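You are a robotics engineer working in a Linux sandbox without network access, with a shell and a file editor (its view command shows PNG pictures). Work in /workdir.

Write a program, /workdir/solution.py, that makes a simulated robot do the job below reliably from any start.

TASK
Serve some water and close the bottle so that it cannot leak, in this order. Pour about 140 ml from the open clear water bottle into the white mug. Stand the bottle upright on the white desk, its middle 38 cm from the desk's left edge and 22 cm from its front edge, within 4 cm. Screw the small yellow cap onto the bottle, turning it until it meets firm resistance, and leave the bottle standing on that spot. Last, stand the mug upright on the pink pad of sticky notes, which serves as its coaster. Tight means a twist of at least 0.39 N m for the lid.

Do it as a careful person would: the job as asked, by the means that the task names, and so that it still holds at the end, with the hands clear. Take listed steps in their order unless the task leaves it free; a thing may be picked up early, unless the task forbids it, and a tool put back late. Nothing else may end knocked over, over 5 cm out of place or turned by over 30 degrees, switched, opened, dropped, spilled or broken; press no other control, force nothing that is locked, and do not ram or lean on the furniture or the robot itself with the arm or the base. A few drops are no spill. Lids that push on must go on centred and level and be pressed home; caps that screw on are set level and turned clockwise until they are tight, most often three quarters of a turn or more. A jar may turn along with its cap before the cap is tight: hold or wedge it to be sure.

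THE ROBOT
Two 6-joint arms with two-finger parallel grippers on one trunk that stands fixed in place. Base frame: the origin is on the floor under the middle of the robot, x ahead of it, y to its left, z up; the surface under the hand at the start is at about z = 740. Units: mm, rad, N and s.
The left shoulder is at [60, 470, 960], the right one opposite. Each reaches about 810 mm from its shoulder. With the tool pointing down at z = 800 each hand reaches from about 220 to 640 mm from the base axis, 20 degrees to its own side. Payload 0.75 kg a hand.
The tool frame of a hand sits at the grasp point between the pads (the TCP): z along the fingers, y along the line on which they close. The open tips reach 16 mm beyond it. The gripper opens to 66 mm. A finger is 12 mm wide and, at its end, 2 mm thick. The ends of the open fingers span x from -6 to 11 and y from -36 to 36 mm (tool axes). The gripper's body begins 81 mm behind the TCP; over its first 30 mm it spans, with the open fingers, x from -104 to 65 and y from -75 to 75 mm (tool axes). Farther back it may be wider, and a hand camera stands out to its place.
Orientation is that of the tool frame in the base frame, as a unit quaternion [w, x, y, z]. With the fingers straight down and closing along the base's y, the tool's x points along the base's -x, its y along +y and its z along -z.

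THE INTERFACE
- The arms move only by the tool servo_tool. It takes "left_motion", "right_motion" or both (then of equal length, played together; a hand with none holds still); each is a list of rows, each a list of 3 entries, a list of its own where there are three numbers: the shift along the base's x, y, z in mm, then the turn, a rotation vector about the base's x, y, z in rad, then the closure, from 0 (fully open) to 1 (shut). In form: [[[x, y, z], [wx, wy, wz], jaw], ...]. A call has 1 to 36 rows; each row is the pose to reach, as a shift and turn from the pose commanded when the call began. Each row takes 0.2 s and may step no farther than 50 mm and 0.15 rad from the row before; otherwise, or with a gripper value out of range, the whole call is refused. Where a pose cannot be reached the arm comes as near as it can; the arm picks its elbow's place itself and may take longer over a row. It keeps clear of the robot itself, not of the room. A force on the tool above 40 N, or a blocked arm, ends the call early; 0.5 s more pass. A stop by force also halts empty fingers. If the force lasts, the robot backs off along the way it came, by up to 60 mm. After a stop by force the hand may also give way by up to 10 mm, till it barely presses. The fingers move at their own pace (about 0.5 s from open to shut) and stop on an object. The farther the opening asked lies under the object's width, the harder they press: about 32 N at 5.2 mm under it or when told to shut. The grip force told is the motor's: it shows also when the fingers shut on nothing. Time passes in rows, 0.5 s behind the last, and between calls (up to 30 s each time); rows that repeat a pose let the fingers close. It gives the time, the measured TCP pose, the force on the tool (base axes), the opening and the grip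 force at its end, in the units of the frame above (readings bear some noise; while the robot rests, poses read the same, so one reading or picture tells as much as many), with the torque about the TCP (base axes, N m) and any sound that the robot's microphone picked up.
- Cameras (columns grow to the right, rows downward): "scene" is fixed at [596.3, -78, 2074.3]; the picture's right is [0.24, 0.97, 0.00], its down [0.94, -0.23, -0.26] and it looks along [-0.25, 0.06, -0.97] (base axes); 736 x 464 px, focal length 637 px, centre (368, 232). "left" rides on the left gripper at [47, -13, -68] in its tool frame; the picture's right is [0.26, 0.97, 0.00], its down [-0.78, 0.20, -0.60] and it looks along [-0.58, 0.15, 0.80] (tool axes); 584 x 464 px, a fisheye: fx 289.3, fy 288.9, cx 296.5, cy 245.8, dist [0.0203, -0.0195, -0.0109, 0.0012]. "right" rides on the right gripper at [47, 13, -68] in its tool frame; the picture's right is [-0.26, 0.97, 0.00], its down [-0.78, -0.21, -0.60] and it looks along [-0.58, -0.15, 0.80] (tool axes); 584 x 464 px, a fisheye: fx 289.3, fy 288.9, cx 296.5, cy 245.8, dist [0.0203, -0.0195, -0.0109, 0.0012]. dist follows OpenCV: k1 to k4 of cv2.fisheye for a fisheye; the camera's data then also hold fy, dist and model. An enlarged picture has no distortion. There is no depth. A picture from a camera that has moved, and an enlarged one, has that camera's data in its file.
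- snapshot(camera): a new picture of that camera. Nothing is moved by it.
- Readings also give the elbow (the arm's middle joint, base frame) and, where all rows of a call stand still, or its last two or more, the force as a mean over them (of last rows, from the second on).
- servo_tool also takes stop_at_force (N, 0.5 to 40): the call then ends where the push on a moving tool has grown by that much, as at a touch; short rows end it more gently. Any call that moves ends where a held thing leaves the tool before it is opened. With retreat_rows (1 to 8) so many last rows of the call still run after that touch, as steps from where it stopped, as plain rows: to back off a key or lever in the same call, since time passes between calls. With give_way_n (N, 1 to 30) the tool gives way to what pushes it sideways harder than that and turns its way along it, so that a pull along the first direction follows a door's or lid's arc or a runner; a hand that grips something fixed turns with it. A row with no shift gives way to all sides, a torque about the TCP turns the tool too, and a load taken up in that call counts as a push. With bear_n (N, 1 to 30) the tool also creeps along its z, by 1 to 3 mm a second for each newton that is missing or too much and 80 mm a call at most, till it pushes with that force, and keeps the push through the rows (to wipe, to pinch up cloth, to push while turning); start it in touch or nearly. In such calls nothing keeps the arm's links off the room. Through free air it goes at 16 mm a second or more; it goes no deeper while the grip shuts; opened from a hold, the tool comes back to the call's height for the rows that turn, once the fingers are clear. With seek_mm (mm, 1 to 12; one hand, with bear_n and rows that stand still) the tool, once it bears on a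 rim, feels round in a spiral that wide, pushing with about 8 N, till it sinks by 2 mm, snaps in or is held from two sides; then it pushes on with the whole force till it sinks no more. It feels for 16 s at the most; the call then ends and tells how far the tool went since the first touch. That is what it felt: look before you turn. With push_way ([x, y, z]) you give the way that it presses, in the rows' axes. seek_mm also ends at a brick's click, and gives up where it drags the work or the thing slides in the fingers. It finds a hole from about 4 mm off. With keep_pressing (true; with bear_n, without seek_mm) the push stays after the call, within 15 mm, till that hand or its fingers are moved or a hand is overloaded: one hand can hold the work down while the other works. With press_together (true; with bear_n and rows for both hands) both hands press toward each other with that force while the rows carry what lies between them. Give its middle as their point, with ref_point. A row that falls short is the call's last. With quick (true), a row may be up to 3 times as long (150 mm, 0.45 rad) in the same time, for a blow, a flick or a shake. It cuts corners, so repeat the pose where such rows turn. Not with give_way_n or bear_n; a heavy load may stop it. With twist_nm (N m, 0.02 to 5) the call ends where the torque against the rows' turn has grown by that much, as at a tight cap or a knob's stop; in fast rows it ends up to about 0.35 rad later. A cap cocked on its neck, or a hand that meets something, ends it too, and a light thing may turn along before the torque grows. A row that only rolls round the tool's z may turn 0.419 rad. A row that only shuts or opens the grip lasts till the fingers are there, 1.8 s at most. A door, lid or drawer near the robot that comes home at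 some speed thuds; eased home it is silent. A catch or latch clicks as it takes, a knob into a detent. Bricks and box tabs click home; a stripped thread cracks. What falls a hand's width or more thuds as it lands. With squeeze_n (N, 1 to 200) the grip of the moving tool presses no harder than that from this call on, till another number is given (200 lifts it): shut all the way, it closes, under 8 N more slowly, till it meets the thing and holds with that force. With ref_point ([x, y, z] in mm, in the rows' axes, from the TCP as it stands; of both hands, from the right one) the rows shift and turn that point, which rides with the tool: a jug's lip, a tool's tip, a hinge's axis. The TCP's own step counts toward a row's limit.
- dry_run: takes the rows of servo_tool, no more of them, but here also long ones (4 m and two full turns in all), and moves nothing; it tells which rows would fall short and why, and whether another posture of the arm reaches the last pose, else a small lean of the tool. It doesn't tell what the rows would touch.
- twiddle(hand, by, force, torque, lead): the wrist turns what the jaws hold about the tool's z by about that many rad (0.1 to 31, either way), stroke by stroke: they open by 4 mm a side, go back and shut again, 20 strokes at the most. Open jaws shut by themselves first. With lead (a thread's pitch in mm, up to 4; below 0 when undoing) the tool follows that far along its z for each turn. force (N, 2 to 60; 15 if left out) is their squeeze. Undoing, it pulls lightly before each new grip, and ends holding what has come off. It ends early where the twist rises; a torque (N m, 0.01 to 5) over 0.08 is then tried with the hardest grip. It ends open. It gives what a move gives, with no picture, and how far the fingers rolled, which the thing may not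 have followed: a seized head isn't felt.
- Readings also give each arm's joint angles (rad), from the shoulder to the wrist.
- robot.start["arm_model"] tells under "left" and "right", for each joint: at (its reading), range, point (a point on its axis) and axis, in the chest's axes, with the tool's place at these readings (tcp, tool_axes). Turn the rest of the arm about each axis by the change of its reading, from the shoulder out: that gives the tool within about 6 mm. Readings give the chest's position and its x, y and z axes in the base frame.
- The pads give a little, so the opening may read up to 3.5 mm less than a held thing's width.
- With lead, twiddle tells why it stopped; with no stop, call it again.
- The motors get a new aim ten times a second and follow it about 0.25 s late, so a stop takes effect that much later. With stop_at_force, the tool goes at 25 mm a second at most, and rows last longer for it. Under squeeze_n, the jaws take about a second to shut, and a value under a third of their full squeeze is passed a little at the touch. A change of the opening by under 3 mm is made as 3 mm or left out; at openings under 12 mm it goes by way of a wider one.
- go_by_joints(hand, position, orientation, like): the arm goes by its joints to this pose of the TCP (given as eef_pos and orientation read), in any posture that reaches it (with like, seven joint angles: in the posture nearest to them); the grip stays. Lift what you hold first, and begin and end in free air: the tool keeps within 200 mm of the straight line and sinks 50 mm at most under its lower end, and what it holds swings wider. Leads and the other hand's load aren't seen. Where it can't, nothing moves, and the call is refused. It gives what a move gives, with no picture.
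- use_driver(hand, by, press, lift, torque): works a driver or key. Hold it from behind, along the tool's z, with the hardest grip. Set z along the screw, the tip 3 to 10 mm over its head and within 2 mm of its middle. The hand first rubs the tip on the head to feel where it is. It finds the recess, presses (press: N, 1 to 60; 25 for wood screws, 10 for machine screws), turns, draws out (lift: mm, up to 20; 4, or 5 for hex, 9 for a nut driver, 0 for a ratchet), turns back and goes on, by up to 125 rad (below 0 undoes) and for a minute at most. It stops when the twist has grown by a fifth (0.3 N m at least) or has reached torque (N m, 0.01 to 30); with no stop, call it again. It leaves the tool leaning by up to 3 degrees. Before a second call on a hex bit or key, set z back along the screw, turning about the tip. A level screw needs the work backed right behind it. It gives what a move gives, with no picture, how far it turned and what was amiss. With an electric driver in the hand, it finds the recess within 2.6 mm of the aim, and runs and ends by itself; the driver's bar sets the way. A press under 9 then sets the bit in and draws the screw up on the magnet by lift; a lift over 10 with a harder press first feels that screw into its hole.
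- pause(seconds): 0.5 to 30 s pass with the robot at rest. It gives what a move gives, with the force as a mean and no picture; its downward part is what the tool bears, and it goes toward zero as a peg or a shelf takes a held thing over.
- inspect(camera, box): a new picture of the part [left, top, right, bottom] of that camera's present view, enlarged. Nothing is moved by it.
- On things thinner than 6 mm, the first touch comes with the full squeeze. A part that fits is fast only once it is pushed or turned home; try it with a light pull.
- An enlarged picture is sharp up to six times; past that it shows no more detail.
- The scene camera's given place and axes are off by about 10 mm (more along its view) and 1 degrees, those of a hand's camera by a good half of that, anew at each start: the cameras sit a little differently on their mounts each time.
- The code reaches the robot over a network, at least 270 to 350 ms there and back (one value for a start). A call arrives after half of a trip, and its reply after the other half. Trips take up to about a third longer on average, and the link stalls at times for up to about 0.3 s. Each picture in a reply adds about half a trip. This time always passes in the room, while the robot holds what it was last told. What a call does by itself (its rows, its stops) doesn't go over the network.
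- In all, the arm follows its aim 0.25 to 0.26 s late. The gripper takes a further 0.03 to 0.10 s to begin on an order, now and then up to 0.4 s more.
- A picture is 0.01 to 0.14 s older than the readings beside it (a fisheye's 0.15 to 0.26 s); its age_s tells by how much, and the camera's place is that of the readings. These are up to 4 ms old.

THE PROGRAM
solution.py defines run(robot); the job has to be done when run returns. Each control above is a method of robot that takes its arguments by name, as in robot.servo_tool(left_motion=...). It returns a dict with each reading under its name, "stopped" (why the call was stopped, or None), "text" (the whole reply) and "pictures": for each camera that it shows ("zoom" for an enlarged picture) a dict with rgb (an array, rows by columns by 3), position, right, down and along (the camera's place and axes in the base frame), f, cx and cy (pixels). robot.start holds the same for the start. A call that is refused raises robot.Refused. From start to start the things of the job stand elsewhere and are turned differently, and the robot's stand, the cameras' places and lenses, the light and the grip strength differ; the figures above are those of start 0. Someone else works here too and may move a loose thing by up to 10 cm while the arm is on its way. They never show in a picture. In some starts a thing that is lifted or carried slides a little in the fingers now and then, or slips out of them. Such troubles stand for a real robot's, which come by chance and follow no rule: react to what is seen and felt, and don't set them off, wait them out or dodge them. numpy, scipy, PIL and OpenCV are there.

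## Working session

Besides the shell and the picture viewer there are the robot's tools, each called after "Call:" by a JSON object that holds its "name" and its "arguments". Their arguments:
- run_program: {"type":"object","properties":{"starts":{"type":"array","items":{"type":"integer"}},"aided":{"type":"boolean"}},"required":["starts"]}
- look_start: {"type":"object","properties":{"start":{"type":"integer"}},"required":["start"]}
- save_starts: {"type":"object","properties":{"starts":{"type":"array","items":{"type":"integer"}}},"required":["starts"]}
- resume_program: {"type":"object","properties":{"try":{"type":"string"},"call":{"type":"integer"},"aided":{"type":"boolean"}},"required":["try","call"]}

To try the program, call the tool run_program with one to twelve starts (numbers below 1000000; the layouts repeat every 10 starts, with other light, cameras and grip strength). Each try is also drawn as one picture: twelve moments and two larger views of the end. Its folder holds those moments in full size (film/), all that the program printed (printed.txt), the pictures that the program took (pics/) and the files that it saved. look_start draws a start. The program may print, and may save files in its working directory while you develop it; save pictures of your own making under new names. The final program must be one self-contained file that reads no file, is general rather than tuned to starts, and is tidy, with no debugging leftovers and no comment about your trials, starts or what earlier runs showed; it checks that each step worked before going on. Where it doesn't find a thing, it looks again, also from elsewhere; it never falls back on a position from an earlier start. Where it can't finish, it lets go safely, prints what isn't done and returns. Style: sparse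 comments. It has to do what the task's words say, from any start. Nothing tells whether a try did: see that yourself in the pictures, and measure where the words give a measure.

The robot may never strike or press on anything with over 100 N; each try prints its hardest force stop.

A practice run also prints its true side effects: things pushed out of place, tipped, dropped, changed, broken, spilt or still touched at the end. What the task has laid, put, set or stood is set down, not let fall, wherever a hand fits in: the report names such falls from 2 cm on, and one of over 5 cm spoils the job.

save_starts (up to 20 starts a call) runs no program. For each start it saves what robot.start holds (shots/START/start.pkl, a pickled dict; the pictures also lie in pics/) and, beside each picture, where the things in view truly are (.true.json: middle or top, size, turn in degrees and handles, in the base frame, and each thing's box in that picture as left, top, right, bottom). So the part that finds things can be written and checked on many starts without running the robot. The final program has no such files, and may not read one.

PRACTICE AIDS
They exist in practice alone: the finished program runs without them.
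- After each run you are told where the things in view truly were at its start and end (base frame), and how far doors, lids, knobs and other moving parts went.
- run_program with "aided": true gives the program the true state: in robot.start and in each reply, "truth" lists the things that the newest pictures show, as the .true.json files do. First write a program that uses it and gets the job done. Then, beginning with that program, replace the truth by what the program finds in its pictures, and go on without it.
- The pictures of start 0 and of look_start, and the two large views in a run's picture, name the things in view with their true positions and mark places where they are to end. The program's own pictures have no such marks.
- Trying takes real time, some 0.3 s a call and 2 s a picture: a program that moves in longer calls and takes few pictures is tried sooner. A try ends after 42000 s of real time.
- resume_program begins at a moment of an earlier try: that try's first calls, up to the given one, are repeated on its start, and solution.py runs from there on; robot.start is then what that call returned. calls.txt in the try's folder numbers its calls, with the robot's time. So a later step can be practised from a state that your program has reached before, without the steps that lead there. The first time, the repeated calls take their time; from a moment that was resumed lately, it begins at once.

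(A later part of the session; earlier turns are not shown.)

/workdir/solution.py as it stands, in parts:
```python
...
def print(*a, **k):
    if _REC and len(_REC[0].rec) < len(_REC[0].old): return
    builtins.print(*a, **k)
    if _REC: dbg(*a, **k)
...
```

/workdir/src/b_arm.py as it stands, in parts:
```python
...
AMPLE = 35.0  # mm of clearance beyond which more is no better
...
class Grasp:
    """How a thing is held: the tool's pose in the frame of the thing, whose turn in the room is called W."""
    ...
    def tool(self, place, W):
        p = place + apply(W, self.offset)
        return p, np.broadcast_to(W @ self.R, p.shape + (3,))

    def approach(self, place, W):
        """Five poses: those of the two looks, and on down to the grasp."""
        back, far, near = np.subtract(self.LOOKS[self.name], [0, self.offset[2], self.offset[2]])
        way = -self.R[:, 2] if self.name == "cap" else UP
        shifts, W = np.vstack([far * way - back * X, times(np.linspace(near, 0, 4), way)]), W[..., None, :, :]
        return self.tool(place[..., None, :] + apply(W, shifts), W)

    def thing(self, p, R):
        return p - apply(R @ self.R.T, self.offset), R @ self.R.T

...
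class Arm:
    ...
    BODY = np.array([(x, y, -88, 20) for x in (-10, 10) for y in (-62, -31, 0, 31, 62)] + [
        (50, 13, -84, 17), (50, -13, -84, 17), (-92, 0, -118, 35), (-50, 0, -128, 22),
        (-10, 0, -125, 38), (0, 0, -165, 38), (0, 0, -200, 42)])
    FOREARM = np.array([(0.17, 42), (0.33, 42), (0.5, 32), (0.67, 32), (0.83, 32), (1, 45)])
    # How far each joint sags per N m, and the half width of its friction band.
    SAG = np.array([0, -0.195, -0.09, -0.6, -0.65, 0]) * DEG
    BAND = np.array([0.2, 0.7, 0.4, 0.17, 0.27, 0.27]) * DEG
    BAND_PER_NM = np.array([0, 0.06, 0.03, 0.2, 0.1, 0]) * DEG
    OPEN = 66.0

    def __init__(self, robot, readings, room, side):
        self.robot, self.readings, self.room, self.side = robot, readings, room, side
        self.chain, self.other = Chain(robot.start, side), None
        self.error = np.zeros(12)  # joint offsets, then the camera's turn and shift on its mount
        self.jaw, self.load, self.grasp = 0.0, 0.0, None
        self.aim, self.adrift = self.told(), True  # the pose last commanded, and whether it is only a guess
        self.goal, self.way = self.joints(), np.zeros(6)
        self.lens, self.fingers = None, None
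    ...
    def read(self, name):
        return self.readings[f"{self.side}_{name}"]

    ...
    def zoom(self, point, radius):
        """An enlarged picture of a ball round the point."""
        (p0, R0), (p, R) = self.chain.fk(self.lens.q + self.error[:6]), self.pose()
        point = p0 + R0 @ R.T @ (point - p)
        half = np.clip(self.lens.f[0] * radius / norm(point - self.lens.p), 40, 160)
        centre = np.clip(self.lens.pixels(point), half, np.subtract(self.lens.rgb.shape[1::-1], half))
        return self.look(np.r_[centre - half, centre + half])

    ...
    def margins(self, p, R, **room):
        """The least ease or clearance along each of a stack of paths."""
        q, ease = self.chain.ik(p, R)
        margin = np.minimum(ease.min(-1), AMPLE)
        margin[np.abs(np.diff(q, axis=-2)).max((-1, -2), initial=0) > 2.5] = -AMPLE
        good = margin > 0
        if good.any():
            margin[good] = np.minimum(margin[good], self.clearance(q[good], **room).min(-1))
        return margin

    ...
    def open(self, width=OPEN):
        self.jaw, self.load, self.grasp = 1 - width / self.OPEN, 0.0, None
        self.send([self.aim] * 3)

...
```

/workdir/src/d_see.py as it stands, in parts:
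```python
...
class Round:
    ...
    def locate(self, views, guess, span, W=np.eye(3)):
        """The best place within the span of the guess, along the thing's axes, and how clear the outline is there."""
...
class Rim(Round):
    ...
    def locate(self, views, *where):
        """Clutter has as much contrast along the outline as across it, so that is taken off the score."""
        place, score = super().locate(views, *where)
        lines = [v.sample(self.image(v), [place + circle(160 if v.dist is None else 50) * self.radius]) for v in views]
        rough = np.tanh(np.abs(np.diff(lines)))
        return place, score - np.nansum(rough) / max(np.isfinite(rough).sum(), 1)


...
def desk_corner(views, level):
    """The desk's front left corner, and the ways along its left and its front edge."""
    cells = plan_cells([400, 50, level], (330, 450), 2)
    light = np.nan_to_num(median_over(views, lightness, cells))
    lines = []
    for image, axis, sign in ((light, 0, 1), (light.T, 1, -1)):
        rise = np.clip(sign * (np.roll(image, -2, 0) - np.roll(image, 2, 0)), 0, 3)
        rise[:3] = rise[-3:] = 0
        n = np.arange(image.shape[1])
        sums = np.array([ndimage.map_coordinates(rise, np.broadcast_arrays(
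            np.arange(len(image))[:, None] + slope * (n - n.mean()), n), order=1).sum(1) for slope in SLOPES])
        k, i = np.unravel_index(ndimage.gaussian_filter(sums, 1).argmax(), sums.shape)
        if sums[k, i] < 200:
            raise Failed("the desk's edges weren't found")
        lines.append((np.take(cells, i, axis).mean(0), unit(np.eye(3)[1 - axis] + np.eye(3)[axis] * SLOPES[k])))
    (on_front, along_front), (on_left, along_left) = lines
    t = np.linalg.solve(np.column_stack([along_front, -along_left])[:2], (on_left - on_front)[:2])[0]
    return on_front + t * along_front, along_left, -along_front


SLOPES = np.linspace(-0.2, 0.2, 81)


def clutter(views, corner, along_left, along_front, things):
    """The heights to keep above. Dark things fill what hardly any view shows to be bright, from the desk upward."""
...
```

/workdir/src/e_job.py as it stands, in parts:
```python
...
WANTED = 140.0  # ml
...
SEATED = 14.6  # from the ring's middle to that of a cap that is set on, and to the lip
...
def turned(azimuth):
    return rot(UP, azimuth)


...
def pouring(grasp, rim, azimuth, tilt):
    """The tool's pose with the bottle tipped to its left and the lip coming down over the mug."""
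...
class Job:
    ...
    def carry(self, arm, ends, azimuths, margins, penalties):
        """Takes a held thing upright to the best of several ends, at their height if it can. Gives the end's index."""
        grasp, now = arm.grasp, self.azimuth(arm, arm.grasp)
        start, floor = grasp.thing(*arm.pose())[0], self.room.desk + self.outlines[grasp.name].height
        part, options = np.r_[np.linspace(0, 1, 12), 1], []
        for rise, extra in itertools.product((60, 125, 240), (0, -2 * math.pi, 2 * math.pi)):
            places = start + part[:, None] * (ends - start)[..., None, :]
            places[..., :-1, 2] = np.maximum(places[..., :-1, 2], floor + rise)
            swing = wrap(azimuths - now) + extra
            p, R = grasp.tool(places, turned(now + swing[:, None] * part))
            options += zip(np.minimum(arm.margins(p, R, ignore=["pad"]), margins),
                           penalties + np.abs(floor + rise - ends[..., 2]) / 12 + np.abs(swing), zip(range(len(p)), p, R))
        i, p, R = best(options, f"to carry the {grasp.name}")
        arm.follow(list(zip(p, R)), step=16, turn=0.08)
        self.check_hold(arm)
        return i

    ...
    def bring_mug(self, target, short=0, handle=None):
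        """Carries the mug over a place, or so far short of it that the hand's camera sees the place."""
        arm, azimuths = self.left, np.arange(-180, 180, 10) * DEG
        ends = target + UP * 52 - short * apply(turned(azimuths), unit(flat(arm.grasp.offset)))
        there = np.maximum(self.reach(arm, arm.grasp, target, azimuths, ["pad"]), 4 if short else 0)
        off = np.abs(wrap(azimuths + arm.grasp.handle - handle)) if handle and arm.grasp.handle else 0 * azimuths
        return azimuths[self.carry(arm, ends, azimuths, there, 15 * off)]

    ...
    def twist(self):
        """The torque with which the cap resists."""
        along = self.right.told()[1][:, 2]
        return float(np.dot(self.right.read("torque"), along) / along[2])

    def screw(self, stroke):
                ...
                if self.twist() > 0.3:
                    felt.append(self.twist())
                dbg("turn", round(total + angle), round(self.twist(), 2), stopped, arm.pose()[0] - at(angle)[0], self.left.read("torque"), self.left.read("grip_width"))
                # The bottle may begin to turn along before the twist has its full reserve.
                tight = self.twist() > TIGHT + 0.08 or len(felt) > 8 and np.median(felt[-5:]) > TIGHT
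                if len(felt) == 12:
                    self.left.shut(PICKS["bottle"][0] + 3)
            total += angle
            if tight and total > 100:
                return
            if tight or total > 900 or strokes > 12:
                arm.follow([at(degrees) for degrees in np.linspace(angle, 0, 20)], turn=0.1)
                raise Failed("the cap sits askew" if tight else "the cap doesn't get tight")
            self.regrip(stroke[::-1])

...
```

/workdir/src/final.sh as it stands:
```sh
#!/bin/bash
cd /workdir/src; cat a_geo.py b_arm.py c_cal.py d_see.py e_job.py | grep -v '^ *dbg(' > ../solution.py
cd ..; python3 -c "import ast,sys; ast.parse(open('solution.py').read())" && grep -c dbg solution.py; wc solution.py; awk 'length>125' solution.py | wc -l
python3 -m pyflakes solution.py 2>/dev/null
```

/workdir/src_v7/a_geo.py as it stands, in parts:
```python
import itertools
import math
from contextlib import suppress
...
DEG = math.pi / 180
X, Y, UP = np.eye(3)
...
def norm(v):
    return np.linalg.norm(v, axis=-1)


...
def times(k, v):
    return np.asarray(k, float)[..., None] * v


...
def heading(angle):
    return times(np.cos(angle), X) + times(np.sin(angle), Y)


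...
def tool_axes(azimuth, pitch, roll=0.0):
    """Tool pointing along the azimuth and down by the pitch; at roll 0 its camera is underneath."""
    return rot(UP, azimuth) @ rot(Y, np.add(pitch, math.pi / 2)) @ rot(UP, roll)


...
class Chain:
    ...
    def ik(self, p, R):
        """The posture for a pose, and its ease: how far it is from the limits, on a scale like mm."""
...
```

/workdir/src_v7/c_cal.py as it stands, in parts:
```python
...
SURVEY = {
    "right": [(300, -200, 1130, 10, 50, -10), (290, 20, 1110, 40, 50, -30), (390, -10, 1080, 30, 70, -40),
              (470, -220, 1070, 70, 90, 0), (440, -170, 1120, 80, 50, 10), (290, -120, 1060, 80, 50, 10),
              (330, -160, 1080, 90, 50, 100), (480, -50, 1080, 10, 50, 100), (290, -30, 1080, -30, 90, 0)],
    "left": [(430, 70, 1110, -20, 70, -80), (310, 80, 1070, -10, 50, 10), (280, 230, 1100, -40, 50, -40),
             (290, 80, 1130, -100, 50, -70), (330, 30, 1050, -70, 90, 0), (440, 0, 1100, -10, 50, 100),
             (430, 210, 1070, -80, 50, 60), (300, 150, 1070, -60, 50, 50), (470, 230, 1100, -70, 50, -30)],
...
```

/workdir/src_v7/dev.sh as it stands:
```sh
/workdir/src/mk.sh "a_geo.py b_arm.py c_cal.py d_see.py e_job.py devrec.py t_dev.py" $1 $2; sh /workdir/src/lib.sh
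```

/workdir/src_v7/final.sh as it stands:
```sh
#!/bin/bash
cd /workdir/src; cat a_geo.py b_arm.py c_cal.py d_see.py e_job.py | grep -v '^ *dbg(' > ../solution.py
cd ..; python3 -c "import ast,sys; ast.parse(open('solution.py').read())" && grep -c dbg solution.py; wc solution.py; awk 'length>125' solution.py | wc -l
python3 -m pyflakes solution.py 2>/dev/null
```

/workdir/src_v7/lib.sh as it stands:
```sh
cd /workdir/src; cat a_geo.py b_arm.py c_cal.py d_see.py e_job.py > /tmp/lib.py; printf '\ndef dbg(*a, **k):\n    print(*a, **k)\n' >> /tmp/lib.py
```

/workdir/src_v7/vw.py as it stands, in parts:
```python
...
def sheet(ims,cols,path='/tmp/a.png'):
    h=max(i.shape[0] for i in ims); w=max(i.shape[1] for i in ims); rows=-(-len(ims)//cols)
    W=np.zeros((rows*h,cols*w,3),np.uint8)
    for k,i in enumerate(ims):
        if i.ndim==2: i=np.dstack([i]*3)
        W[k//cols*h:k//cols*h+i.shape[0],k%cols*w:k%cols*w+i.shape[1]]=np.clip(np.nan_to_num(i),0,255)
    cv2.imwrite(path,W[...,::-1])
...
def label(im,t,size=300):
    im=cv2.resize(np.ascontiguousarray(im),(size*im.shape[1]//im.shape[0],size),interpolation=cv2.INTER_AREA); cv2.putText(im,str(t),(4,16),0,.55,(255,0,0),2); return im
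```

```bash
cd /workdir; cp -r src src_v8; python3 - <<'E'
import re
def sub(f,a,b):
    s=open('src/'+f).read(); assert s.count(a)==1,(f,a,s.count(a)); open('src/'+f,'w').write(s.replace(a,b))
for a,b in [("(390, -10, 1080, 30","(380, -25, 1070, 30"),("(290, -30, 1080, -30","(280, -45, 1070, -30"),("(430, 70, 1110, -20","(420, 85, 1100, -20"),("(330, 30, 1050, -70","(315, 50, 1050, -70"),("(440, 0, 1100, -10","(430, 20, 1090, -10")]:
    sub('c_cal.py',a,b)
sub('b_arm.py',"""        q, ease = self.chain.ik(p, R)
        margin = np.minimum(ease.min(-1), AMPLE)
""","""        q, ease = self.chain.ik(p, R)
        if self.load:
            # Near a straight elbow, the friction under a load reads as a force that may stop the arm.
            ease = np.minimum(ease, np.interp(q[..., 2] / DEG, [30, 52, 66], [3, 3.5, AMPLE]))
        margin = np.minimum(ease.min(-1), AMPLE)
""")
sub('e_job.py',"4 if short else 0","8 if short else 0")
E
cat src/a_geo.py src/b_arm.py src/c_cal.py src/d_see.py src/e_job.py | grep -v '^ *dbg(' | awk 'length>120'
```

```text
        lean = np.arctan2(out, up) - np.arccos(np.clip((upper ** 2 + far ** 2 - self.FOREARM ** 2) / (2 * upper * far), -1, 1))
            path = np.vstack([np.linspace(u, v, 1 + math.ceil((np.abs(v - u) / [.06, .06, .07, .12, .12, .13]).max()))[1:]
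        return max([self.locate(views, cells[i, j], (6, 6, depth)) for i, j in peaks] + [(centre, 0)], key=lambda f: f[1])
    spine = rim + np.array([45, 48, 51, 54, 57, 60, 63, 66])[:, None] * out - np.array([7, 6, 6, 6, 7, 8, 10, 12])[:, None] * UP
    return [Grasp("mug", (0, 37.4 * side, -25), tool_axes(0, pitch * DEG), 40) for pitch in (90, 75, 60) for side in (1, -1)]
        return arm.margins(*grasp.approach(place, turned(azimuths)), ignore=[grasp.name, *ignore], opening=grasp.opening)
                           penalties + np.abs(floor + rise - ends[..., 2]) / 12 + np.abs(swing), zip(range(len(p)), p, R))
            i = self.carry(arm, arm.grasp.thing(*pouring(arm.grasp, rims, azimuths, 0))[0], azimuths, margins, penalties)
        view = self.left.zoom((2 * old + ring) / 3, 56 + norm(ring - old) / 2) if self.tipping else self.left.zoom(old, 62)
                tilt += np.clip((WANTED - self.poured) / 3.2, 3.5, 22) / np.interp(tilt, [50, 70, 78, 83], [5, 7, 15, 22])
            return arm.grasp.tool(self.places["bottle"] + UP * (SEATED + height) + heading(azimuth) * out, turned(azimuth))
                return grasp.tool(place - UP * (1 + degrees / 120 + min(len(felt) / 3, 7)), turned(start - degrees * DEG))
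```

```bash
cd /workdir; python3 - <<'E'
def sub(f,a,b):
    s=open('src/'+f).read(); assert s.count(a)==1,(f,a,s.count(a)); open('src/'+f,'w').write(s.replace(a,b))
sub('a_geo.py',"""        lean = np.arctan2(out, up) - np.arccos(np.clip((upper ** 2 + far ** 2 - self.FOREARM ** 2) / (2 * upper * far), -1, 1))
""","""        cosine = (upper ** 2 + far ** 2 - self.FOREARM ** 2) / (2 * upper * far)
        lean = np.arctan2(out, up) - np.arccos(np.clip(cosine, -1, 1))
""")
sub('b_arm.py',"(np.abs(v - u) / [.06, .06, .07, .12, .12, .13])","(np.abs(v - u) / self.STRIDE)")
sub('b_arm.py',"    OPEN = 66.0\n","    STRIDE = np.array([0.06, 0.06, 0.07, 0.12, 0.12, 0.13])  # rad a row\n    OPEN = 66.0\n")
sub('d_see.py',"""        return max([self.locate(views, cells[i, j], (6, 6, depth)) for i, j in peaks] + [(centre, 0)], key=lambda f: f[1])
""","""        found = [self.locate(views, cells[i, j], (6, 6, depth)) for i, j in peaks]
        return max(found + [(centre, 0)], key=lambda f: f[1])
""")
sub('d_see.py',"""    spine = rim + np.array([45, 48, 51, 54, 57, 60, 63, 66])[:, None] * out - np.array([7, 6, 6, 6, 7, 8, 10, 12])[:, None] * UP
""","""    spine = rim + times(np.arange(45, 67, 3), out) - times([7, 6, 6, 6, 7, 8, 10, 12], UP)
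""")
sub('d_see.py',"""

SLOPES = np.linspace(-0.2, 0.2, 81)
""","")
s=open('src/d_see.py').read().replace("SLOPES","slopes").replace("    lines = []\n","    lines, slopes = [], np.linspace(-0.2, 0.2, 81)\n"); open('src/d_see.py','w').write(s)
sub('e_job.py',"""    return [Grasp("mug", (0, 37.4 * side, -25), tool_axes(0, pitch * DEG), 40) for pitch in (90, 75, 60) for side in (1, -1)]
""","""    return [Grasp("mug", (0, 37.4 * side, -25), tool_axes(0, pitch * DEG), 40)
            for pitch in (90, 75, 60) for side in (1, -1)]
""")
sub('e_job.py',"""        return arm.margins(*grasp.approach(place, turned(azimuths)), ignore=[grasp.name, *ignore], opening=grasp.opening)
""","""        p, R = grasp.approach(place, turned(azimuths))
        return arm.margins(p, R, ignore=[grasp.name, *ignore], opening=grasp.opening)
""")
sub('e_job.py',"""            options += zip(np.minimum(arm.margins(p, R, ignore=["pad"]), margins),
                           penalties + np.abs(floor + rise - ends[..., 2]) / 12 + np.abs(swing), zip(range(len(p)), p, R))
""","""            detours = np.abs(floor + rise - ends[..., 2]) / 12 + np.abs(swing)
            options += zip(np.minimum(arm.margins(p, R, ignore=["pad"]), margins), penalties + detours,
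                           zip(range(len(p)), p, R))
""")
sub('e_job.py',"""            i = self.carry(arm, arm.grasp.thing(*pouring(arm.grasp, rims, azimuths, 0))[0], azimuths, margins, penalties)
""","""            ends = arm.grasp.thing(*pouring(arm.grasp, rims, azimuths, 0))[0]
            i = self.carry(arm, ends, azimuths, margins, penalties)
""")
sub('e_job.py',"""        view = self.left.zoom((2 * old + ring) / 3, 56 + norm(ring - old) / 2) if self.tipping else self.left.zoom(old, 62)
""","""        middle, radius = ((2 * old + ring) / 3, 56 + norm(ring - old) / 2) if self.tipping else (old, 62)
        view = self.left.zoom(middle, radius)
""")
sub('e_job.py',"""                tilt += np.clip((WANTED - self.poured) / 3.2, 3.5, 22) / np.interp(tilt, [50, 70, 78, 83], [5, 7, 15, 22])
""","""                ml_per_degree = np.interp(tilt, [50, 70, 78, 83], [5, 7, 15, 22])
                tilt += np.clip((WANTED - self.poured) / 3.2, 3.5, 22) / ml_per_degree
""")
sub('e_job.py',"""            return arm.grasp.tool(self.places["bottle"] + UP * (SEATED + height) + heading(azimuth) * out, turned(azimuth))
""","""            place = self.places["bottle"] + UP * (SEATED + height) + heading(azimuth) * out
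            return arm.grasp.tool(place, turned(azimuth))
""")
sub('e_job.py',"""                return grasp.tool(place - UP * (1 + degrees / 120 + min(len(felt) / 3, 7)), turned(start - degrees * DEG))
""","""                down = 1 + degrees / 120 + min(len(felt) / 3, 7)
                return grasp.tool(place - UP * down, turned(start - degrees * DEG))
""")
E
sh src/lib.sh; sh src/final.sh; awk 'length>120' solution.py | wc -l; python3 - <<'E'
import ast,re,collections
s=open('/workdir/solution.py').read(); t=ast.parse(s)
words=collections.Counter(re.findall(r'[A-Za-z_]\w*',s))
names={n.name for n in ast.walk(t) if isinstance(n,(ast.FunctionDef,ast.ClassDef))}|{n.id for n in ast.walk(t) if isinstance(n,ast.Name) and isinstance(n.ctx,ast.Store)}|{n.attr for n in ast.walk(t) if isinstance(n,ast.Attribute) and isinstance(n.ctx,ast.Store)}
print([n for n in names if words[n]<2])
for f in ast.walk(t):
    if isinstance(f,ast.FunctionDef):
        st={n.id for n in ast.walk(f) if isinstance(n,ast.Name) and isinstance(n.ctx,ast.Store)}|{a.arg for a in f.args.args}
        ld={n.id for n in ast.walk(f) if isinstance(n,ast.Name) and isinstance(n.ctx,ast.Load)}
        u=st-ld-{'_','self'}
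        if u: print(f.name,u)
E
grep -n '#' solution.py | cut -c1-150
```

```text
0
 1491  8788 72860 solution.py
0
0
[]
outline {'axis'}
outline {'axis'}
20:# ---------------------------------------------------------------- geometry (all of it takes stacks)
171:# ---------------------------------------------------------------- room and arms
173:AMPLE = 35.0  # mm of clearance beyond which more is no better
181:    # Top and radius of each cylinder, from the thing's place: that of its ring, its rim or its middle.
214:    # The TCP's places for two looks on the way: how far back and how high for the first, how high for the second.
243:    # Balls (x, y, z, radius) round a finger and the hand in tool axes, and along the forearm.
249:    # How far each joint sags per N m, and the half width of its friction band.
253:    STRIDE = np.array([0.06, 0.06, 0.07, 0.12, 0.12, 0.13])  # rad a row
259:        self.error = np.zeros(12)  # joint offsets, then the camera's turn and shift on its mount
261:        self.aim, self.adrift = self.told(), True  # the pose last commanded, and whether it is only a guess
283:    # -- camera
313:    # -- planning
341:            # Near a straight elbow, the friction under a load reads as a force that may stop the arm.
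350:    # -- moving
491:# ---------------------------------------------------------------- calibration
493:# Places (mm) and azimuth, pitch and roll (degrees) from which the hands survey the desk, and where they wait.
565:# ---------------------------------------------------------------- seeing
676:# Each with the height of its middle when it stands on the desk, and the score from which it counts as seen.
677:RING = Round(yellowness, 15.5, 4.6, 198.4, 0.25)  # the yellow ring under the bottle's thread
679:CAPPED = Round(yellowness, 15.3, 18.5, 198.4, 0.35, above=7.3)  # that ring and the cap on top of it
768:# ---------------------------------------------------------------- the job
770:WANTED = 140.0  # ml
772:TIGHT = 0.47  # N m: the 0.39 asked for and the wrist's own friction
773:SEATED = 14.6  # from the ring's middle to that of a cap that is set on, and to the lip
777:# The squeeze, the least and the most opening that mean a hold, and the weight in kg.
829:    # -- looking
906:        # An outline right where it is expected needn't be as clear.
915:    # -- taking, carrying and setting down
1065:    # -- the mug
1118:    # -- pouring
1268:    # -- the cap
1330:        # One picture tells depth poorly, and the neck hides the far half of the ring.
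1400:                # The bottle may begin to turn along before the twist has its full reserve.
1429:    # -- finishing
```

```bash
cd /workdir; python3 - <<'E'
def sub(f,a,b):
    s=open('src/'+f).read(); assert s.count(a)==1,(f,a,s.count(a)); open('src/'+f,'w').write(s.replace(a,b))
sub('a_geo.py',"import itertools\n",'"""Pours water into the mug, stands the bottle on its spot, screws its cap tight and sets the mug on the pad."""\nimport itertools\n')
sub('e_job.py',"""            if tight and total > 100:
""","""            if tight and total > 100:
                print(f"The cap resists with {self.twist():.2f} N m after {total:.0f} degrees.")
""")
E
sh src/lib.sh; sh src/final.sh; md5sum solution.py
```

```text
0
 1493  8820 73070 solution.py
0
5f8a522b069cbb5efd586983f16ac2ff  solution.py
```

Call:
{"name": "run_program", "arguments": {"starts": [1000,1001,1002,1003,1004,1005,1006,1007,1008,1009]}}

```text
start 1000: the program ran to its end; ended at 449 s after 231 calls; force stops 0; side effects: none; picture: runs/040_start1000/film.png
truly, at the start (base frame, mm): water bottle middle [574.0, -49.0, 846.0], turned 119.0 degrees; mug middle [430.0, 32.0, 787.0], turned -179.0 degrees; white desk top top [580.0, -550.0, 740.0], turned -90.0 degrees; sticky notes middle [283.0, 219.0, 745.0], turned 142.0 degrees; wax heater lid middle [346.0, -294.0, 847.0], turned -90.0 degrees; wax heater middle [346.0, -294.0, 783.0], turned -90.0 degrees; lid middle [300.0, -140.0, 746.0], turned -90.0 degrees; heater dial middle [312.0, -382.0, 786.0], turned to 0.0 degrees (shut 0.0, open 240.0); wax heater cord middle [431.0, -308.0, 747.0]; wax heater plug middle [507.0, -297.0, 760.0], turned -72.0 degrees; screw middle [553.0, 60.0, 742.0], turned -88.0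 degrees; round mouse mat middle [575.0, -273.0, 741.0], turned -90.0 degrees; mouse middle [608.0, -226.0, 761.0], turned -82.0 degrees
truly, at the end (base frame, mm): water bottle middle [417.0, -80.0, 846.0], turned 114.0 degrees; mug middle [273.0, 214.0, 797.0], turned 151.0 degrees; white desk top top [580.0, -550.0, 740.0], turned -90.0 degrees; sticky notes middle [283.0, 219.0, 745.0], turned 142.0 degrees; wax heater lid middle [346.0, -294.0, 847.0], turned -90.0 degrees; heater dial middle [312.0, -382.0, 786.0], turned to 0.0 degrees (shut 0.0, open 240.0); wax heater middle [346.0, -294.0, 783.0], turned -90.0 degrees; lid middle [417.0, -80.0, 950.0], turned 144.0 degrees; wax heater cord middle [431.0, -308.0, 747.0]; bag of terminals middle [397.0, -636.0, 787.0], turned -90.0 degrees; wax heater plug middle [507.0, -297.0, 760.0], turned -72.0 degrees
truly, parts that move: heater dial turns from 0 (shut) to 240 (open) degrees: 0 at the start, 0 to 0 on the way, 0 at the end; carton flap turns from 0 (shut) to 170 (open) degrees: 26.9 at the start, 26.9 to 26.9 on the way, 26.9 at the end
The mug holds about 138 ml.
The cap resists with 0.64 N m after 267 degrees.
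Done.

start 1001: the program ran to its end; ended at 417 s after 221 calls; force stops 0; side effects: none; picture: runs/040_start1001/film.png
truly, at the start (base frame, mm): water bottle middle [468.0, -136.0, 846.0], turned -86.0 degrees; mug middle [375.0, 53.0, 787.0], turned -170.0 degrees; white desk top top [580.0, -550.0, 740.0], turned -90.0 degrees; sticky notes middle [305.0, 196.0, 745.0], turned 42.0 degrees; bag of terminals middle [397.0, -636.0, 787.0], turned -90.0 degrees; clear zip bag middle [377.0, -842.0, 749.0], its own corners [[275.0, -768.0, 744.0], [263.0, -887.0, 741.0], [468.0, -931.0, 740.0], [480.0, -814.0, 779.0]], 74% lying open; stiff cable offcut middle [320.0, -1025.0, 769.0], turned -90.0 degrees; lid middle [300.0, -140.0, 746.0], turned -90.0 degrees
truly, at the end (base frame, mm): water bottle middle [418.0, -86.0, 846.0], turned -52.0 degrees; mug middle [299.0, 182.0, 797.0], turned -107.0 degrees; white desk top top [580.0, -550.0, 740.0], turned -90.0 degrees; sticky notes middle [305.0, 196.0, 745.0], turned 42.0 degrees; wax heater lid middle [346.0, -294.0, 847.0], turned -90.0 degrees; heater dial middle [312.0, -382.0, 786.0], turned to 0.0 degrees (shut 0.0, open 240.0); wax heater middle [346.0, -294.0, 783.0], turned -90.0 degrees; lid middle [418.0, -86.0, 950.0], turned 141.0 degrees; bag of terminals middle [397.0, -636.0, 787.0], turned -90.0 degrees; wax heater cord middle [431.0, -308.0, 747.0]; wax heater plug middle [507.0, -297.0, 760.0], turned -72.0 degrees
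truly, parts that move: heater dial turns from 0 (shut) to 240 (open) degrees: 0 at the start, 0 to 0 on the way, 0 at the end; carton flap turns from 0 (shut) to 170 (open) degrees: 26.9 at the start, 26.9 to 26.9 on the way, 26.9 at the end
The mug holds about 138 ml.
The cap resists with 0.59 N m after 266 degrees.
Done.

start 1002: the program ran to its end; ended at 476 s after 247 calls; force stops 0; side effects: none; picture: runs/040_start1002/film.png
truly, at the start (base frame, mm): water bottle middle [581.0, -142.0, 846.0], turned 94.0 degrees; mug middle [359.0, -26.0, 787.0], turned 159.0 degrees; white desk top top [580.0, -600.0, 740.0], turned -90.0 degrees; sticky notes middle [398.0, 156.0, 745.0], turned 32.0 degrees; wax heater lid middle [346.0, -344.0, 847.0], turned -90.0 degrees; lid middle [300.0, -190.0, 746.0], turned -90.0 degrees; wax heater middle [346.0, -344.0, 783.0], turned -90.0 degrees; heater dial middle [312.0, -432.0, 786.0], turned to 0.0 degrees (shut 0.0, open 240.0); wax heater cord middle [431.0, -358.0, 747.0]; wax heater plug middle [506.0, -347.0, 760.0], turned -72.0 degrees
truly, at the end (base frame, mm): water bottle middle [417.0, -123.0, 846.0], turned 67.0 degrees; mug middle [390.0, 166.0, 797.0], turned 136.0 degrees; white desk top top [580.0, -600.0, 740.0], turned -90.0 degrees; sticky notes middle [398.0, 156.0, 745.0], turned 32.0 degrees; wax heater lid middle [346.0, -344.0, 847.0], turned -90.0 degrees; heater dial middle [312.0, -432.0, 786.0], turned to 0.0 degrees (shut 0.0, open 240.0); lid middle [417.0, -123.0, 950.0], turned 135.0 degrees; wax heater middle [346.0, -344.0, 783.0], turned -90.0 degrees; wax heater cord middle [431.0, -358.0, 747.0]; wax heater plug middle [506.0, -347.0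, 760.0], turned -72.0 degrees; bag of terminals middle [397.0, -686.0, 787.0], turned -90.0 degrees
truly, parts that move: heater dial turns from 0 (shut) to 240 (open) degrees: 0 at the start, 0 to 0 on the way, 0 at the end; carton flap turns from 0 (shut) to 170 (open) degrees: 26.9 at the start, 26.9 to 26.9 on the way, 26.9 at the end
The mug holds about 140 ml.
The cap resists with 0.59 N m after 272 degrees.
Done.

start 1003: the program ran to its end; ended at 448 s after 220 calls; force stops 0; side effects: none; picture: runs/040_start1003/film.png
truly, at the start (base frame, mm): water bottle middle [596.0, -137.0, 846.0], turned -10.0 degrees; mug middle [346.0, 20.0, 787.0], turned -109.0 degrees; white desk top top [580.0, -600.0, 740.0], turned -90.0 degrees; sticky notes middle [448.0, 153.0, 745.0], turned 92.0 degrees; wax heater lid middle [346.0, -344.0, 847.0], turned -90.0 degrees; wax heater middle [346.0, -344.0, 783.0], turned -90.0 degrees; lid middle [300.0, -190.0, 746.0], turned -90.0 degrees; wax heater cord middle [431.0, -358.0, 747.0]; heater dial middle [312.0, -432.0, 786.0], turned to 0.0 degrees (shut 0.0, open 240.0); wax heater plug middle [506.0, -347.0, 760.0], turned -72.0 degrees; mouse middle [608.0, -276.0, 761.0], turned -82.0 degrees; round mouse mat middle [575.0, -323.0, 741.0], turned -90.0 degrees; mouse cord middle [630.0, -236.0, 752.0]; silver striped mouse middle [615.0, -353.0, 761.0], turned -76.0 degrees
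truly, at the end (base frame, mm): water bottle middle [423.0, -126.0, 846.0], turned 4.0 degrees; mug middle [453.0, 146.0, 797.0], turned -45.0 degrees; white desk top top [580.0, -600.0, 740.0], turned -90.0 degrees; sticky notes middle [448.0, 153.0, 745.0], turned 92.0 degrees; wax heater lid middle [346.0, -344.0, 847.0], turned -90.0 degrees; heater dial middle [312.0, -432.0, 786.0], turned to 0.0 degrees (shut 0.0, open 240.0); lid middle [423.0, -126.0, 950.0], turned 146.0 degrees; wax heater middle [346.0, -344.0, 783.0], turned -90.0 degrees; wax heater cord middle [431.0, -358.0, 747.0]; wax heater plug middle [506.0, -347.0, 760.0], turned -72.0 degrees; bag of terminals middle [397.0, -686.0, 787.0], turned -90.0 degrees
truly, parts that move: heater dial turns from 0 (shut) to 240 (open) degrees: 0 at the start, 0 to 0 on the way, 0 at the end; carton flap turns from 0 (shut) to 170 (open) degrees: 26.9 at the start, 26.9 to 26.9 on the way, 26.9 at the end
The mug holds about 140 ml.
The cap resists with 0.59 N m after 262 degrees.
Done.

start 1004: the program ran to its end; ended at 427 s after 229 calls; force stops 0; side effects: none; picture: runs/040_start1004/film.png
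truly, at the start (base frame, mm): water bottle middle [606.0, -20.0, 846.0], turned 177.0 degrees; mug middle [388.0, 100.0, 787.0], turned -126.0 degrees; white desk top top [580.0, -500.0, 740.0], turned -90.0 degrees; sticky notes middle [330.0, 268.0, 745.0], turned 102.0 degrees; wax heater lid middle [346.0, -244.0, 847.0], turned -90.0 degrees; wax heater middle [346.0, -244.0, 783.0], turned -90.0 degrees; lid middle [300.0, -90.0, 746.0], turned -90.0 degrees; heater dial middle [312.0, -332.0, 786.0], turned to 0.0 degrees (shut 0.0, open 240.0); wax heater cord middle [431.0, -258.0, 747.0]; wax heater plug middle [507.0, -247.0, 760.0], turned -72.0 degrees; mouse middle [608.0, -176.0, 761.0], turned -82.0 degrees; round mouse mat middle [575.0, -223.0, 741.0], turned -90.0 degrees; mouse cord middle [630.0, -136.0, 752.0]; silver striped mouse middle [615.0, -253.0, 761.0], turned -76.0 degrees
truly, at the end (base frame, mm): water bottle middle [395.0, -43.0, 846.0], turned 153.0 degrees; mug middle [321.0, 262.0, 797.0], turned -139.0 degrees; white desk top top [580.0, -500.0, 740.0], turned -90.0 degrees; sticky notes middle [330.0, 268.0, 745.0], turned 103.0 degrees; wax heater lid middle [346.0, -244.0, 847.0], turned -90.0 degrees; heater dial middle [312.0, -332.0, 786.0], turned to 0.0 degrees (shut 0.0, open 240.0); bag of terminals middle [397.0, -586.0, 787.0], turned -90.0 degrees; wax heater middle [346.0, -244.0, 783.0], turned -90.0 degrees; lid middle [395.0, -43.0, 950.0], turned 106.0 degrees; wax heater cord middle [431.0, -258.0, 747.0]; wax heater plug middle [507.0, -247.0, 760.0], turned -72.0 degrees
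truly, parts that move: heater dial turns from 0 (shut) to 240 (open) degrees: 0 at the start, 0 to 0 on the way, 0 at the end; carton flap turns from 0 (shut) to 170 (open) degrees: 26.9 at the start, 26.9 to 26.9 on the way, 26.9 at the end
The mug holds about 142 ml.
The cap resists with 0.66 N m after 286 degrees.
Done.

start 1005: the program ran to its end; ended at 428 s after 225 calls; force stops 0; side effects: none; picture: runs/040_start1005/film.png
truly, at the start (base frame, mm): water bottle middle [582.0, -73.0, 846.0], turned -170.0 degrees; mug middle [396.0, 21.0, 787.0], turned -11.0 degrees; white desk top top [580.0, -550.0, 740.0], turned -90.0 degrees; sticky notes middle [416.0, 201.0, 745.0], turned -176.0 degrees; wax heater lid middle [346.0, -294.0, 847.0], turned -90.0 degrees; wax heater middle [346.0, -294.0, 783.0], turned -90.0 degrees; lid middle [300.0, -140.0, 746.0], turned -90.0 degrees; heater dial middle [312.0, -382.0, 786.0], turned to 0.0 degrees (shut 0.0, open 240.0); wax heater cord middle [431.0, -308.0, 747.0]; wax heater plug middle [507.0, -297.0, 760.0], turned -72.0 degrees
truly, at the end (base frame, mm): water bottle middle [411.0, -87.0, 846.0], turned -158.0 degrees; mug middle [425.0, 199.0, 797.0], turned -9.0 degrees; white desk top top [580.0, -550.0, 740.0], turned -90.0 degrees; sticky notes middle [416.0, 201.0, 745.0], turned -176.0 degrees; wax heater lid middle [346.0, -294.0, 847.0], turned -90.0 degrees; heater dial middle [312.0, -382.0, 786.0], turned to 0.0 degrees (shut 0.0, open 240.0); wax heater middle [346.0, -294.0, 783.0], turned -90.0 degrees; lid middle [411.0, -87.0, 950.0], turned 138.0 degrees; bag of terminals middle [397.0, -636.0, 787.0], turned -90.0 degrees; wax heater cord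 middle [431.0, -308.0, 747.0]; wax heater plug middle [507.0, -297.0, 760.0], turned -72.0 degrees
truly, parts that move: heater dial turns from 0 (shut) to 240 (open) degrees: 0 at the start, 0 to 0 on the way, 0 at the end; carton flap turns from 0 (shut) to 170 (open) degrees: 26.9 at the start, 26.9 to 26.9 on the way, 26.9 at the end
The mug holds about 144 ml.
The cap resists with 0.58 N m after 265 degrees.
Done.

start 1006: the program ran to its end; ended at 425 s after 221 calls; force stops 0; side effects: none; picture: runs/040_start1006/film.png
truly, at the start (base frame, mm): water bottle middle [503.0, -165.0, 846.0], turned -2.0 degrees; mug middle [284.0, -34.0, 787.0], turned 166.0 degrees; sticky notes middle [337.0, 152.0, 745.0], turned -45.0 degrees; wax heater lid middle [346.0, -344.0, 847.0], turned -90.0 degrees; wax heater middle [346.0, -344.0, 783.0], turned -90.0 degrees; heater dial middle [312.0, -432.0, 786.0], turned to 0.0 degrees (shut 0.0, open 240.0); wax heater cord middle [431.0, -358.0, 747.0]; wax heater plug middle [507.0, -347.0, 760.0], turned -72.0 degrees; lid middle [300.0, -190.0, 746.0], turned -90.0 degrees; round mouse mat middle [575.0, -323.0, 741.0], turned -90.0 degrees; mouse middle [608.0, -276.0, 761.0], turned -82.0 degrees; silver striped mouse middle [615.0, -353.0, 761.0], turned -76.0 degrees; mouse cord middle [630.0, -236.0, 752.0]; orange party hat middle [740.0, -439.0, 907.0], turned -90.0 degrees; screw middle [528.0, 5.0, 742.0], turned -83.0 degrees; laptop power brick middle [662.0, -478.0, 754.0], turned -98.0 degrees
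truly, at the end (base frame, mm): water bottle middle [421.0, -127.0, 846.0], turned 19.0 degrees; mug middle [327.0, 149.0, 797.0], turned -151.0 degrees; sticky notes middle [337.0, 152.0, 745.0], turned -45.0 degrees; wax heater lid middle [346.0, -344.0, 847.0], turned -90.0 degrees; heater dial middle [312.0, -432.0, 786.0], turned to 0.0 degrees (shut 0.0, open 240.0); lid middle [421.0, -127.0, 950.0], turned 143.0 degrees; wax heater middle [346.0, -344.0, 783.0], turned -90.0 degrees; wax heater cord middle [431.0, -358.0, 747.0]; wax heater plug middle [507.0, -347.0, 760.0], turned -72.0 degrees; bag of terminals middle [397.0, -686.0, 787.0], turned -90.0 degrees
truly, parts that move: heater dial turns from 0 (shut) to 240 (open) degrees: 0 at the start, 0 to 0 on the way, 0 at the end; carton flap turns from 0 (shut) to 170 (open) degrees: 26.9 at the start, 26.9 to 26.9 on the way, 26.9 at the end
The mug holds about 135 ml.
The cap resists with 0.60 N m after 264 degrees.
Done.

start 1007: the program ran to its end; ended at 437 s after 216 calls; force stops 0; side effects: none; picture: runs/040_start1007/film.png
truly, at the start (base frame, mm): water bottle middle [561.0, -19.0, 846.0], turned 86.0 degrees; mug middle [332.0, 101.0, 787.0], turned -97.0 degrees; white desk top top [580.0, -550.0, 740.0], turned -90.0 degrees; sticky notes middle [498.0, 224.0, 745.0], turned -134.0 degrees; bag of terminals middle [397.0, -636.0, 787.0], turned -90.0 degrees; clear zip bag middle [377.0, -842.0, 749.0], its own corners [[275.0, -768.0, 744.0], [263.0, -887.0, 741.0], [468.0, -931.0, 740.0], [479.0, -814.0, 779.0]], 74% lying open; stiff cable offcut middle [320.0, -1025.0, 769.0], turned -90.0 degrees; right alt key middle [633.0, -734.0,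 764.0], slid to -0.0 (shut 0.0, open 3.0); space key middle [632.0, -667.0, 764.0], slid to -0.0 (shut 0.0, open 3.0); right fn key middle [634.0, -756.0, 764.0], slid to -0.0 (shut 0.0, open 3.0); menu key middle [634.0, -778.0, 764.0], slid to -0.0 (shut 0.0, open 3.0); heater dial middle [312.0, -382.0, 786.0], turned to 0.0 degrees (shut 0.0, open 240.0); right ctrl key middle [634.0, -801.0, 764.0], slid to -0.0 (shut 0.0, open 3.0); alt key middle [631.0, -599.0, 764.0], slid to -0.0 (shut 0.0, open 3.0); m key middle [651.0, -698.0, 764.0], slid to -0.0 (shut 0.0, open 3.0); comma key middle [651.0, -717.0, 764.0], slid to -0.0 (shut 0.0, open 3.0)
truly, at the end (base frame, mm): water bottle middle [412.0, -83.0, 846.0], turned 53.0 degrees; mug middle [506.0, 223.0, 797.0], turned 22.0 degrees; white desk top top [580.0, -550.0, 740.0], turned -90.0 degrees; sticky notes middle [498.0, 224.0, 745.0], turned -134.0 degrees; wax heater lid middle [346.0, -294.0, 847.0], turned -90.0 degrees; heater dial middle [312.0, -382.0, 786.0], turned to 0.0 degrees (shut 0.0, open 240.0); wax heater middle [346.0, -294.0, 783.0], turned -90.0 degrees; lid middle [412.0, -83.0, 950.0], turned 149.0 degrees; wax heater cord middle [431.0, -308.0, 747.0]; bag of terminals middle [397.0, -636.0, 787.0], turned -90.0 degrees; wax heater plug middle [506.0, -297.0, 760.0], turned -72.0 degrees
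truly, parts that move: right alt key slides from 0 (shut) to 3 (open) mm: -0 at the start, -0 to -0 on the way, -0 at the end; space key slides from 0 (shut) to 3 (open) mm: -0 at the start, -0 to -0 on the way, -0 at the end; right fn key slides from 0 (shut) to 3 (open) mm: -0 at the start, -0 to -0 on the way, -0 at the end; menu key slides from 0 (shut) to 3 (open) mm: -0 at the start, -0 to -0 on the way, -0 at the end; heater dial turns from 0 (shut) to 240 (open) degrees: 0 at the start, 0 to 0 on the way, 0 at the end; right ctrl key slides from 0 (shut) to 3 (open) mm: -0 at the start, -0 to -0 on the way, -0 at the end; alt key slides from 0 (shut) to 3 (open) mm: -0 at the start, -0 to -0 on the way, -0 at the end; m key slides from 0 (shut) to 3 (open) mm: -0 at the start, -0 to -0 on the way, -0 at the end
The mug holds about 138 ml.
The cap resists with 0.62 N m after 262 degrees.
Done.

start 1008: the program ran to its end; ended at 441 s after 225 calls; force stops 0; side effects: none; picture: runs/040_start1008/film.png
truly, at the start (base frame, mm): water bottle middle [611.0, -23.0, 846.0], turned 84.0 degrees; mug middle [368.0, 129.0, 787.0], turned -1.0 degrees; white desk top top [630.0, -500.0, 740.0], turned -90.0 degrees; sticky notes middle [452.0, 261.0, 745.0], turned -134.0 degrees; bag of terminals middle [447.0, -586.0, 787.0], turned -90.0 degrees; clear zip bag middle [427.0, -792.0, 749.0], its own corners [[325.0, -718.0, 744.0], [313.0, -837.0, 741.0], [518.0, -881.0, 740.0], [530.0, -764.0, 779.0]], 74% lying open; stiff cable offcut middle [370.0, -975.0, 769.0], turned -90.0 degrees; lid middle [350.0, -90.0, 746.0], turned -90.0 degrees; screw middle [578.0, 105.0, 742.0], turned -83.0 degrees
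truly, at the end (base frame, mm): water bottle middle [451.0, -44.0, 846.0], turned 50.0 degrees; mug middle [463.0, 262.0, 797.0], turned 4.0 degrees; white desk top top [630.0, -500.0, 740.0], turned -90.0 degrees; sticky notes middle [452.0, 261.0, 745.0], turned -133.0 degrees; wax heater lid middle [396.0, -244.0, 847.0], turned -90.0 degrees; heater dial middle [362.0, -332.0, 786.0], turned to 0.0 degrees (shut 0.0, open 240.0); bag of terminals middle [447.0, -586.0, 787.0], turned -90.0 degrees; wax heater middle [396.0, -244.0, 783.0], turned -90.0 degrees; lid middle [451.0, -44.0, 950.0], turned 99.0 degrees; wax heater cord middle [481.0, -258.0, 747.0]
truly, parts that move: heater dial turns from 0 (shut) to 240 (open) degrees: 0 at the start, 0 to 0 on the way, 0 at the end; carton flap turns from 0 (shut) to 170 (open) degrees: 26.9 at the start, 26.9 to 26.9 on the way, 26.9 at the end
The mug holds about 138 ml.
The cap resists with 0.63 N m after 289 degrees.
Done.

start 1009: the program ran to its end; ended at 475 s after 253 calls; force stops 0; side effects: none; picture: runs/040_start1009/film.png
truly, at the start (base frame, mm): water bottle middle [624.0, -82.0, 846.0], turned -151.0 degrees; mug middle [553.0, 161.0, 787.0], turned 31.0 degrees; white desk top top [630.0, -550.0, 740.0], turned -90.0 degrees; sticky notes middle [367.0, 155.0, 745.0], turned -21.0 degrees; wax heater lid middle [396.0, -294.0, 847.0], turned -90.0 degrees; lid middle [350.0, -140.0, 746.0], turned -90.0 degrees; wax heater middle [396.0, -294.0, 783.0], turned -90.0 degrees; heater dial middle [362.0, -382.0, 786.0], turned to 0.0 degrees (shut 0.0, open 240.0); wax heater cord middle [481.0, -308.0, 747.0]; wax heater plug middle [557.0, -297.0,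 760.0], turned -72.0 degrees
truly, at the end (base frame, mm): water bottle middle [461.0, -99.0, 846.0], turned -167.0 degrees; mug middle [373.0, 168.0, 797.0], turned 43.0 degrees; white desk top top [630.0, -550.0, 740.0], turned -90.0 degrees; sticky notes middle [367.0, 155.0, 745.0], turned -21.0 degrees; wax heater lid middle [396.0, -294.0, 847.0], turned -90.0 degrees; heater dial middle [362.0, -382.0, 786.0], turned to 0.0 degrees (shut 0.0, open 240.0); wax heater middle [396.0, -294.0, 783.0], turned -90.0 degrees; lid middle [461.0, -99.0, 950.0], turned 143.0 degrees; bag of terminals middle [447.0, -636.0, 787.0], turned -90.0 degrees; wax heater cord middle [481.0, -308.0, 747.0]
truly, parts that move: heater dial turns from 0 (shut) to 240 (open) degrees: 0 at the start, 0 to 0 on the way, 0 at the end; carton flap turns from 0 (shut) to 170 (open) degrees: 26.9 at the start, 26.9 to 26.9 on the way, 26.9 at the end
The mug holds about 136 ml.
The cap resists with 0.60 N m after 263 degrees.
Done.
```

View /workdir/runs/040_start1004/film.png

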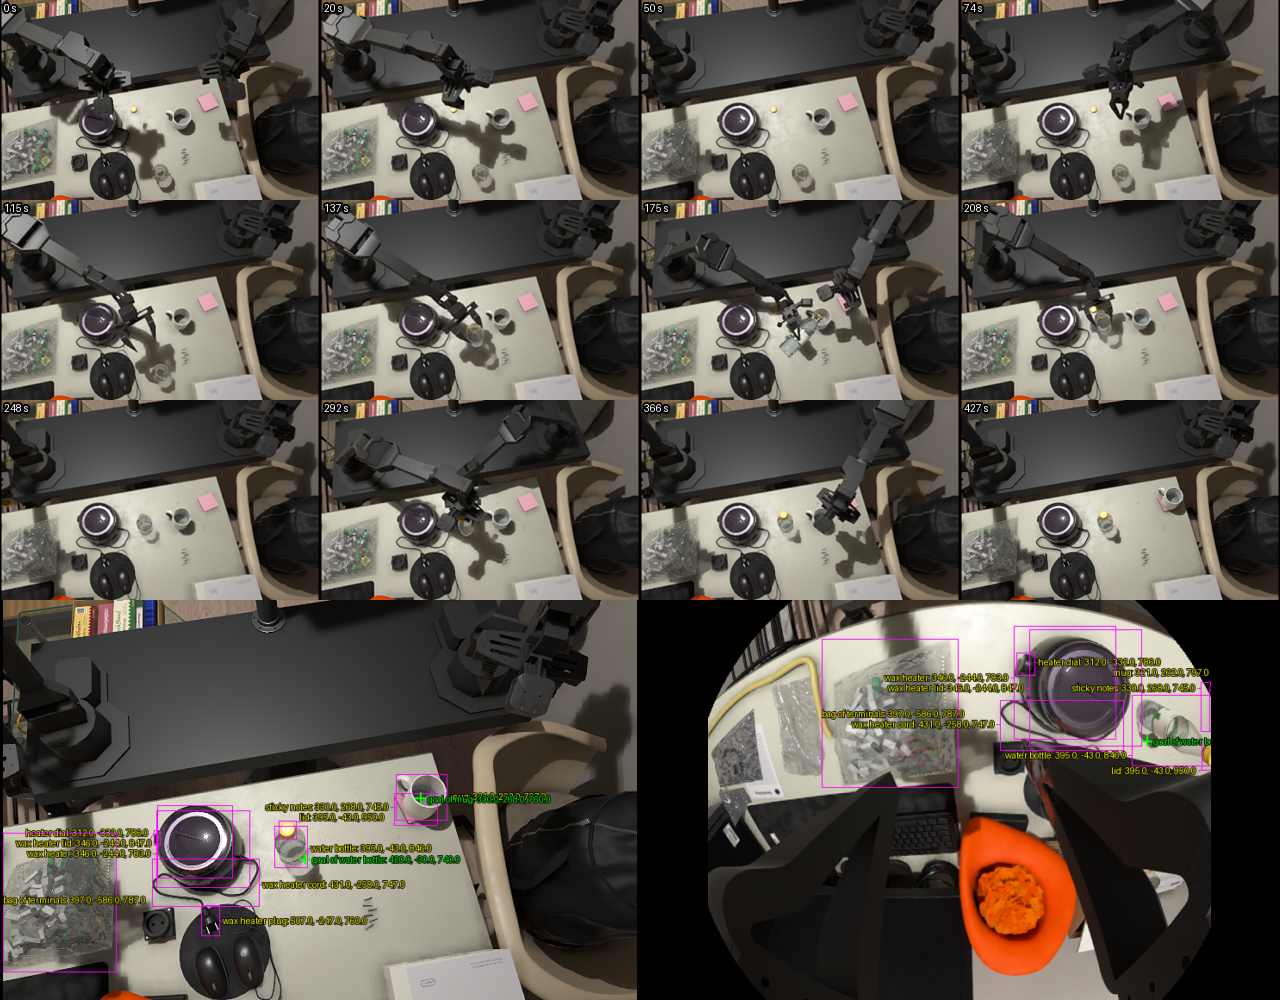

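```bash
cd /workdir; ls runs/040_start1004/pics | tail -22 | tr '\n' ' '; grep -il "thud\|splash\|crack" runs/040_*/calls.txt; tail -3 runs/040_start1004/calls.txt | cut -c1-200; python3 - <<'E'
import sys,glob; sys.path.insert(0,'/workdir/src')
from vw import *
ims=[]
for s in range(1000,1010):
    z=sorted(glob.glob(f'/workdir/runs/040_start{s}/pics/*zoom*.png'))
    ims.append(label(cv2.imread(z[-1])[...,::-1],s,280))
for s in range(1000,1010):
    f=sorted(glob.glob(f'/workdir/runs/040_start{s}/film/*.png'))[-1]
    im=cv2.imread(f)[...,::-1]; h,w=im.shape[:2]
    ims.append(label(im[h-int(h*.8):,int(w*.25):int(w*.25)+int(h*.8)],s,280))
sheet(ims,5)
E
```

```text
223_right.json 223_right.png 225_right.json 225_right.png 227_right.json 227_right.png 231_zoom.json 231_zoom.png 233_zoom.json 233_zoom.png 239_zoom.json 239_zoom.png 251_zoom.json 251_zoom.png 252_left.json 252_left.png 259_right.json 259_right.png 261_right.json 261_right.png 263_right.json 263_right.png 227 421.6 s servo_tool
228 421.9 s snapshot
229 426.4 s servo_tool
```

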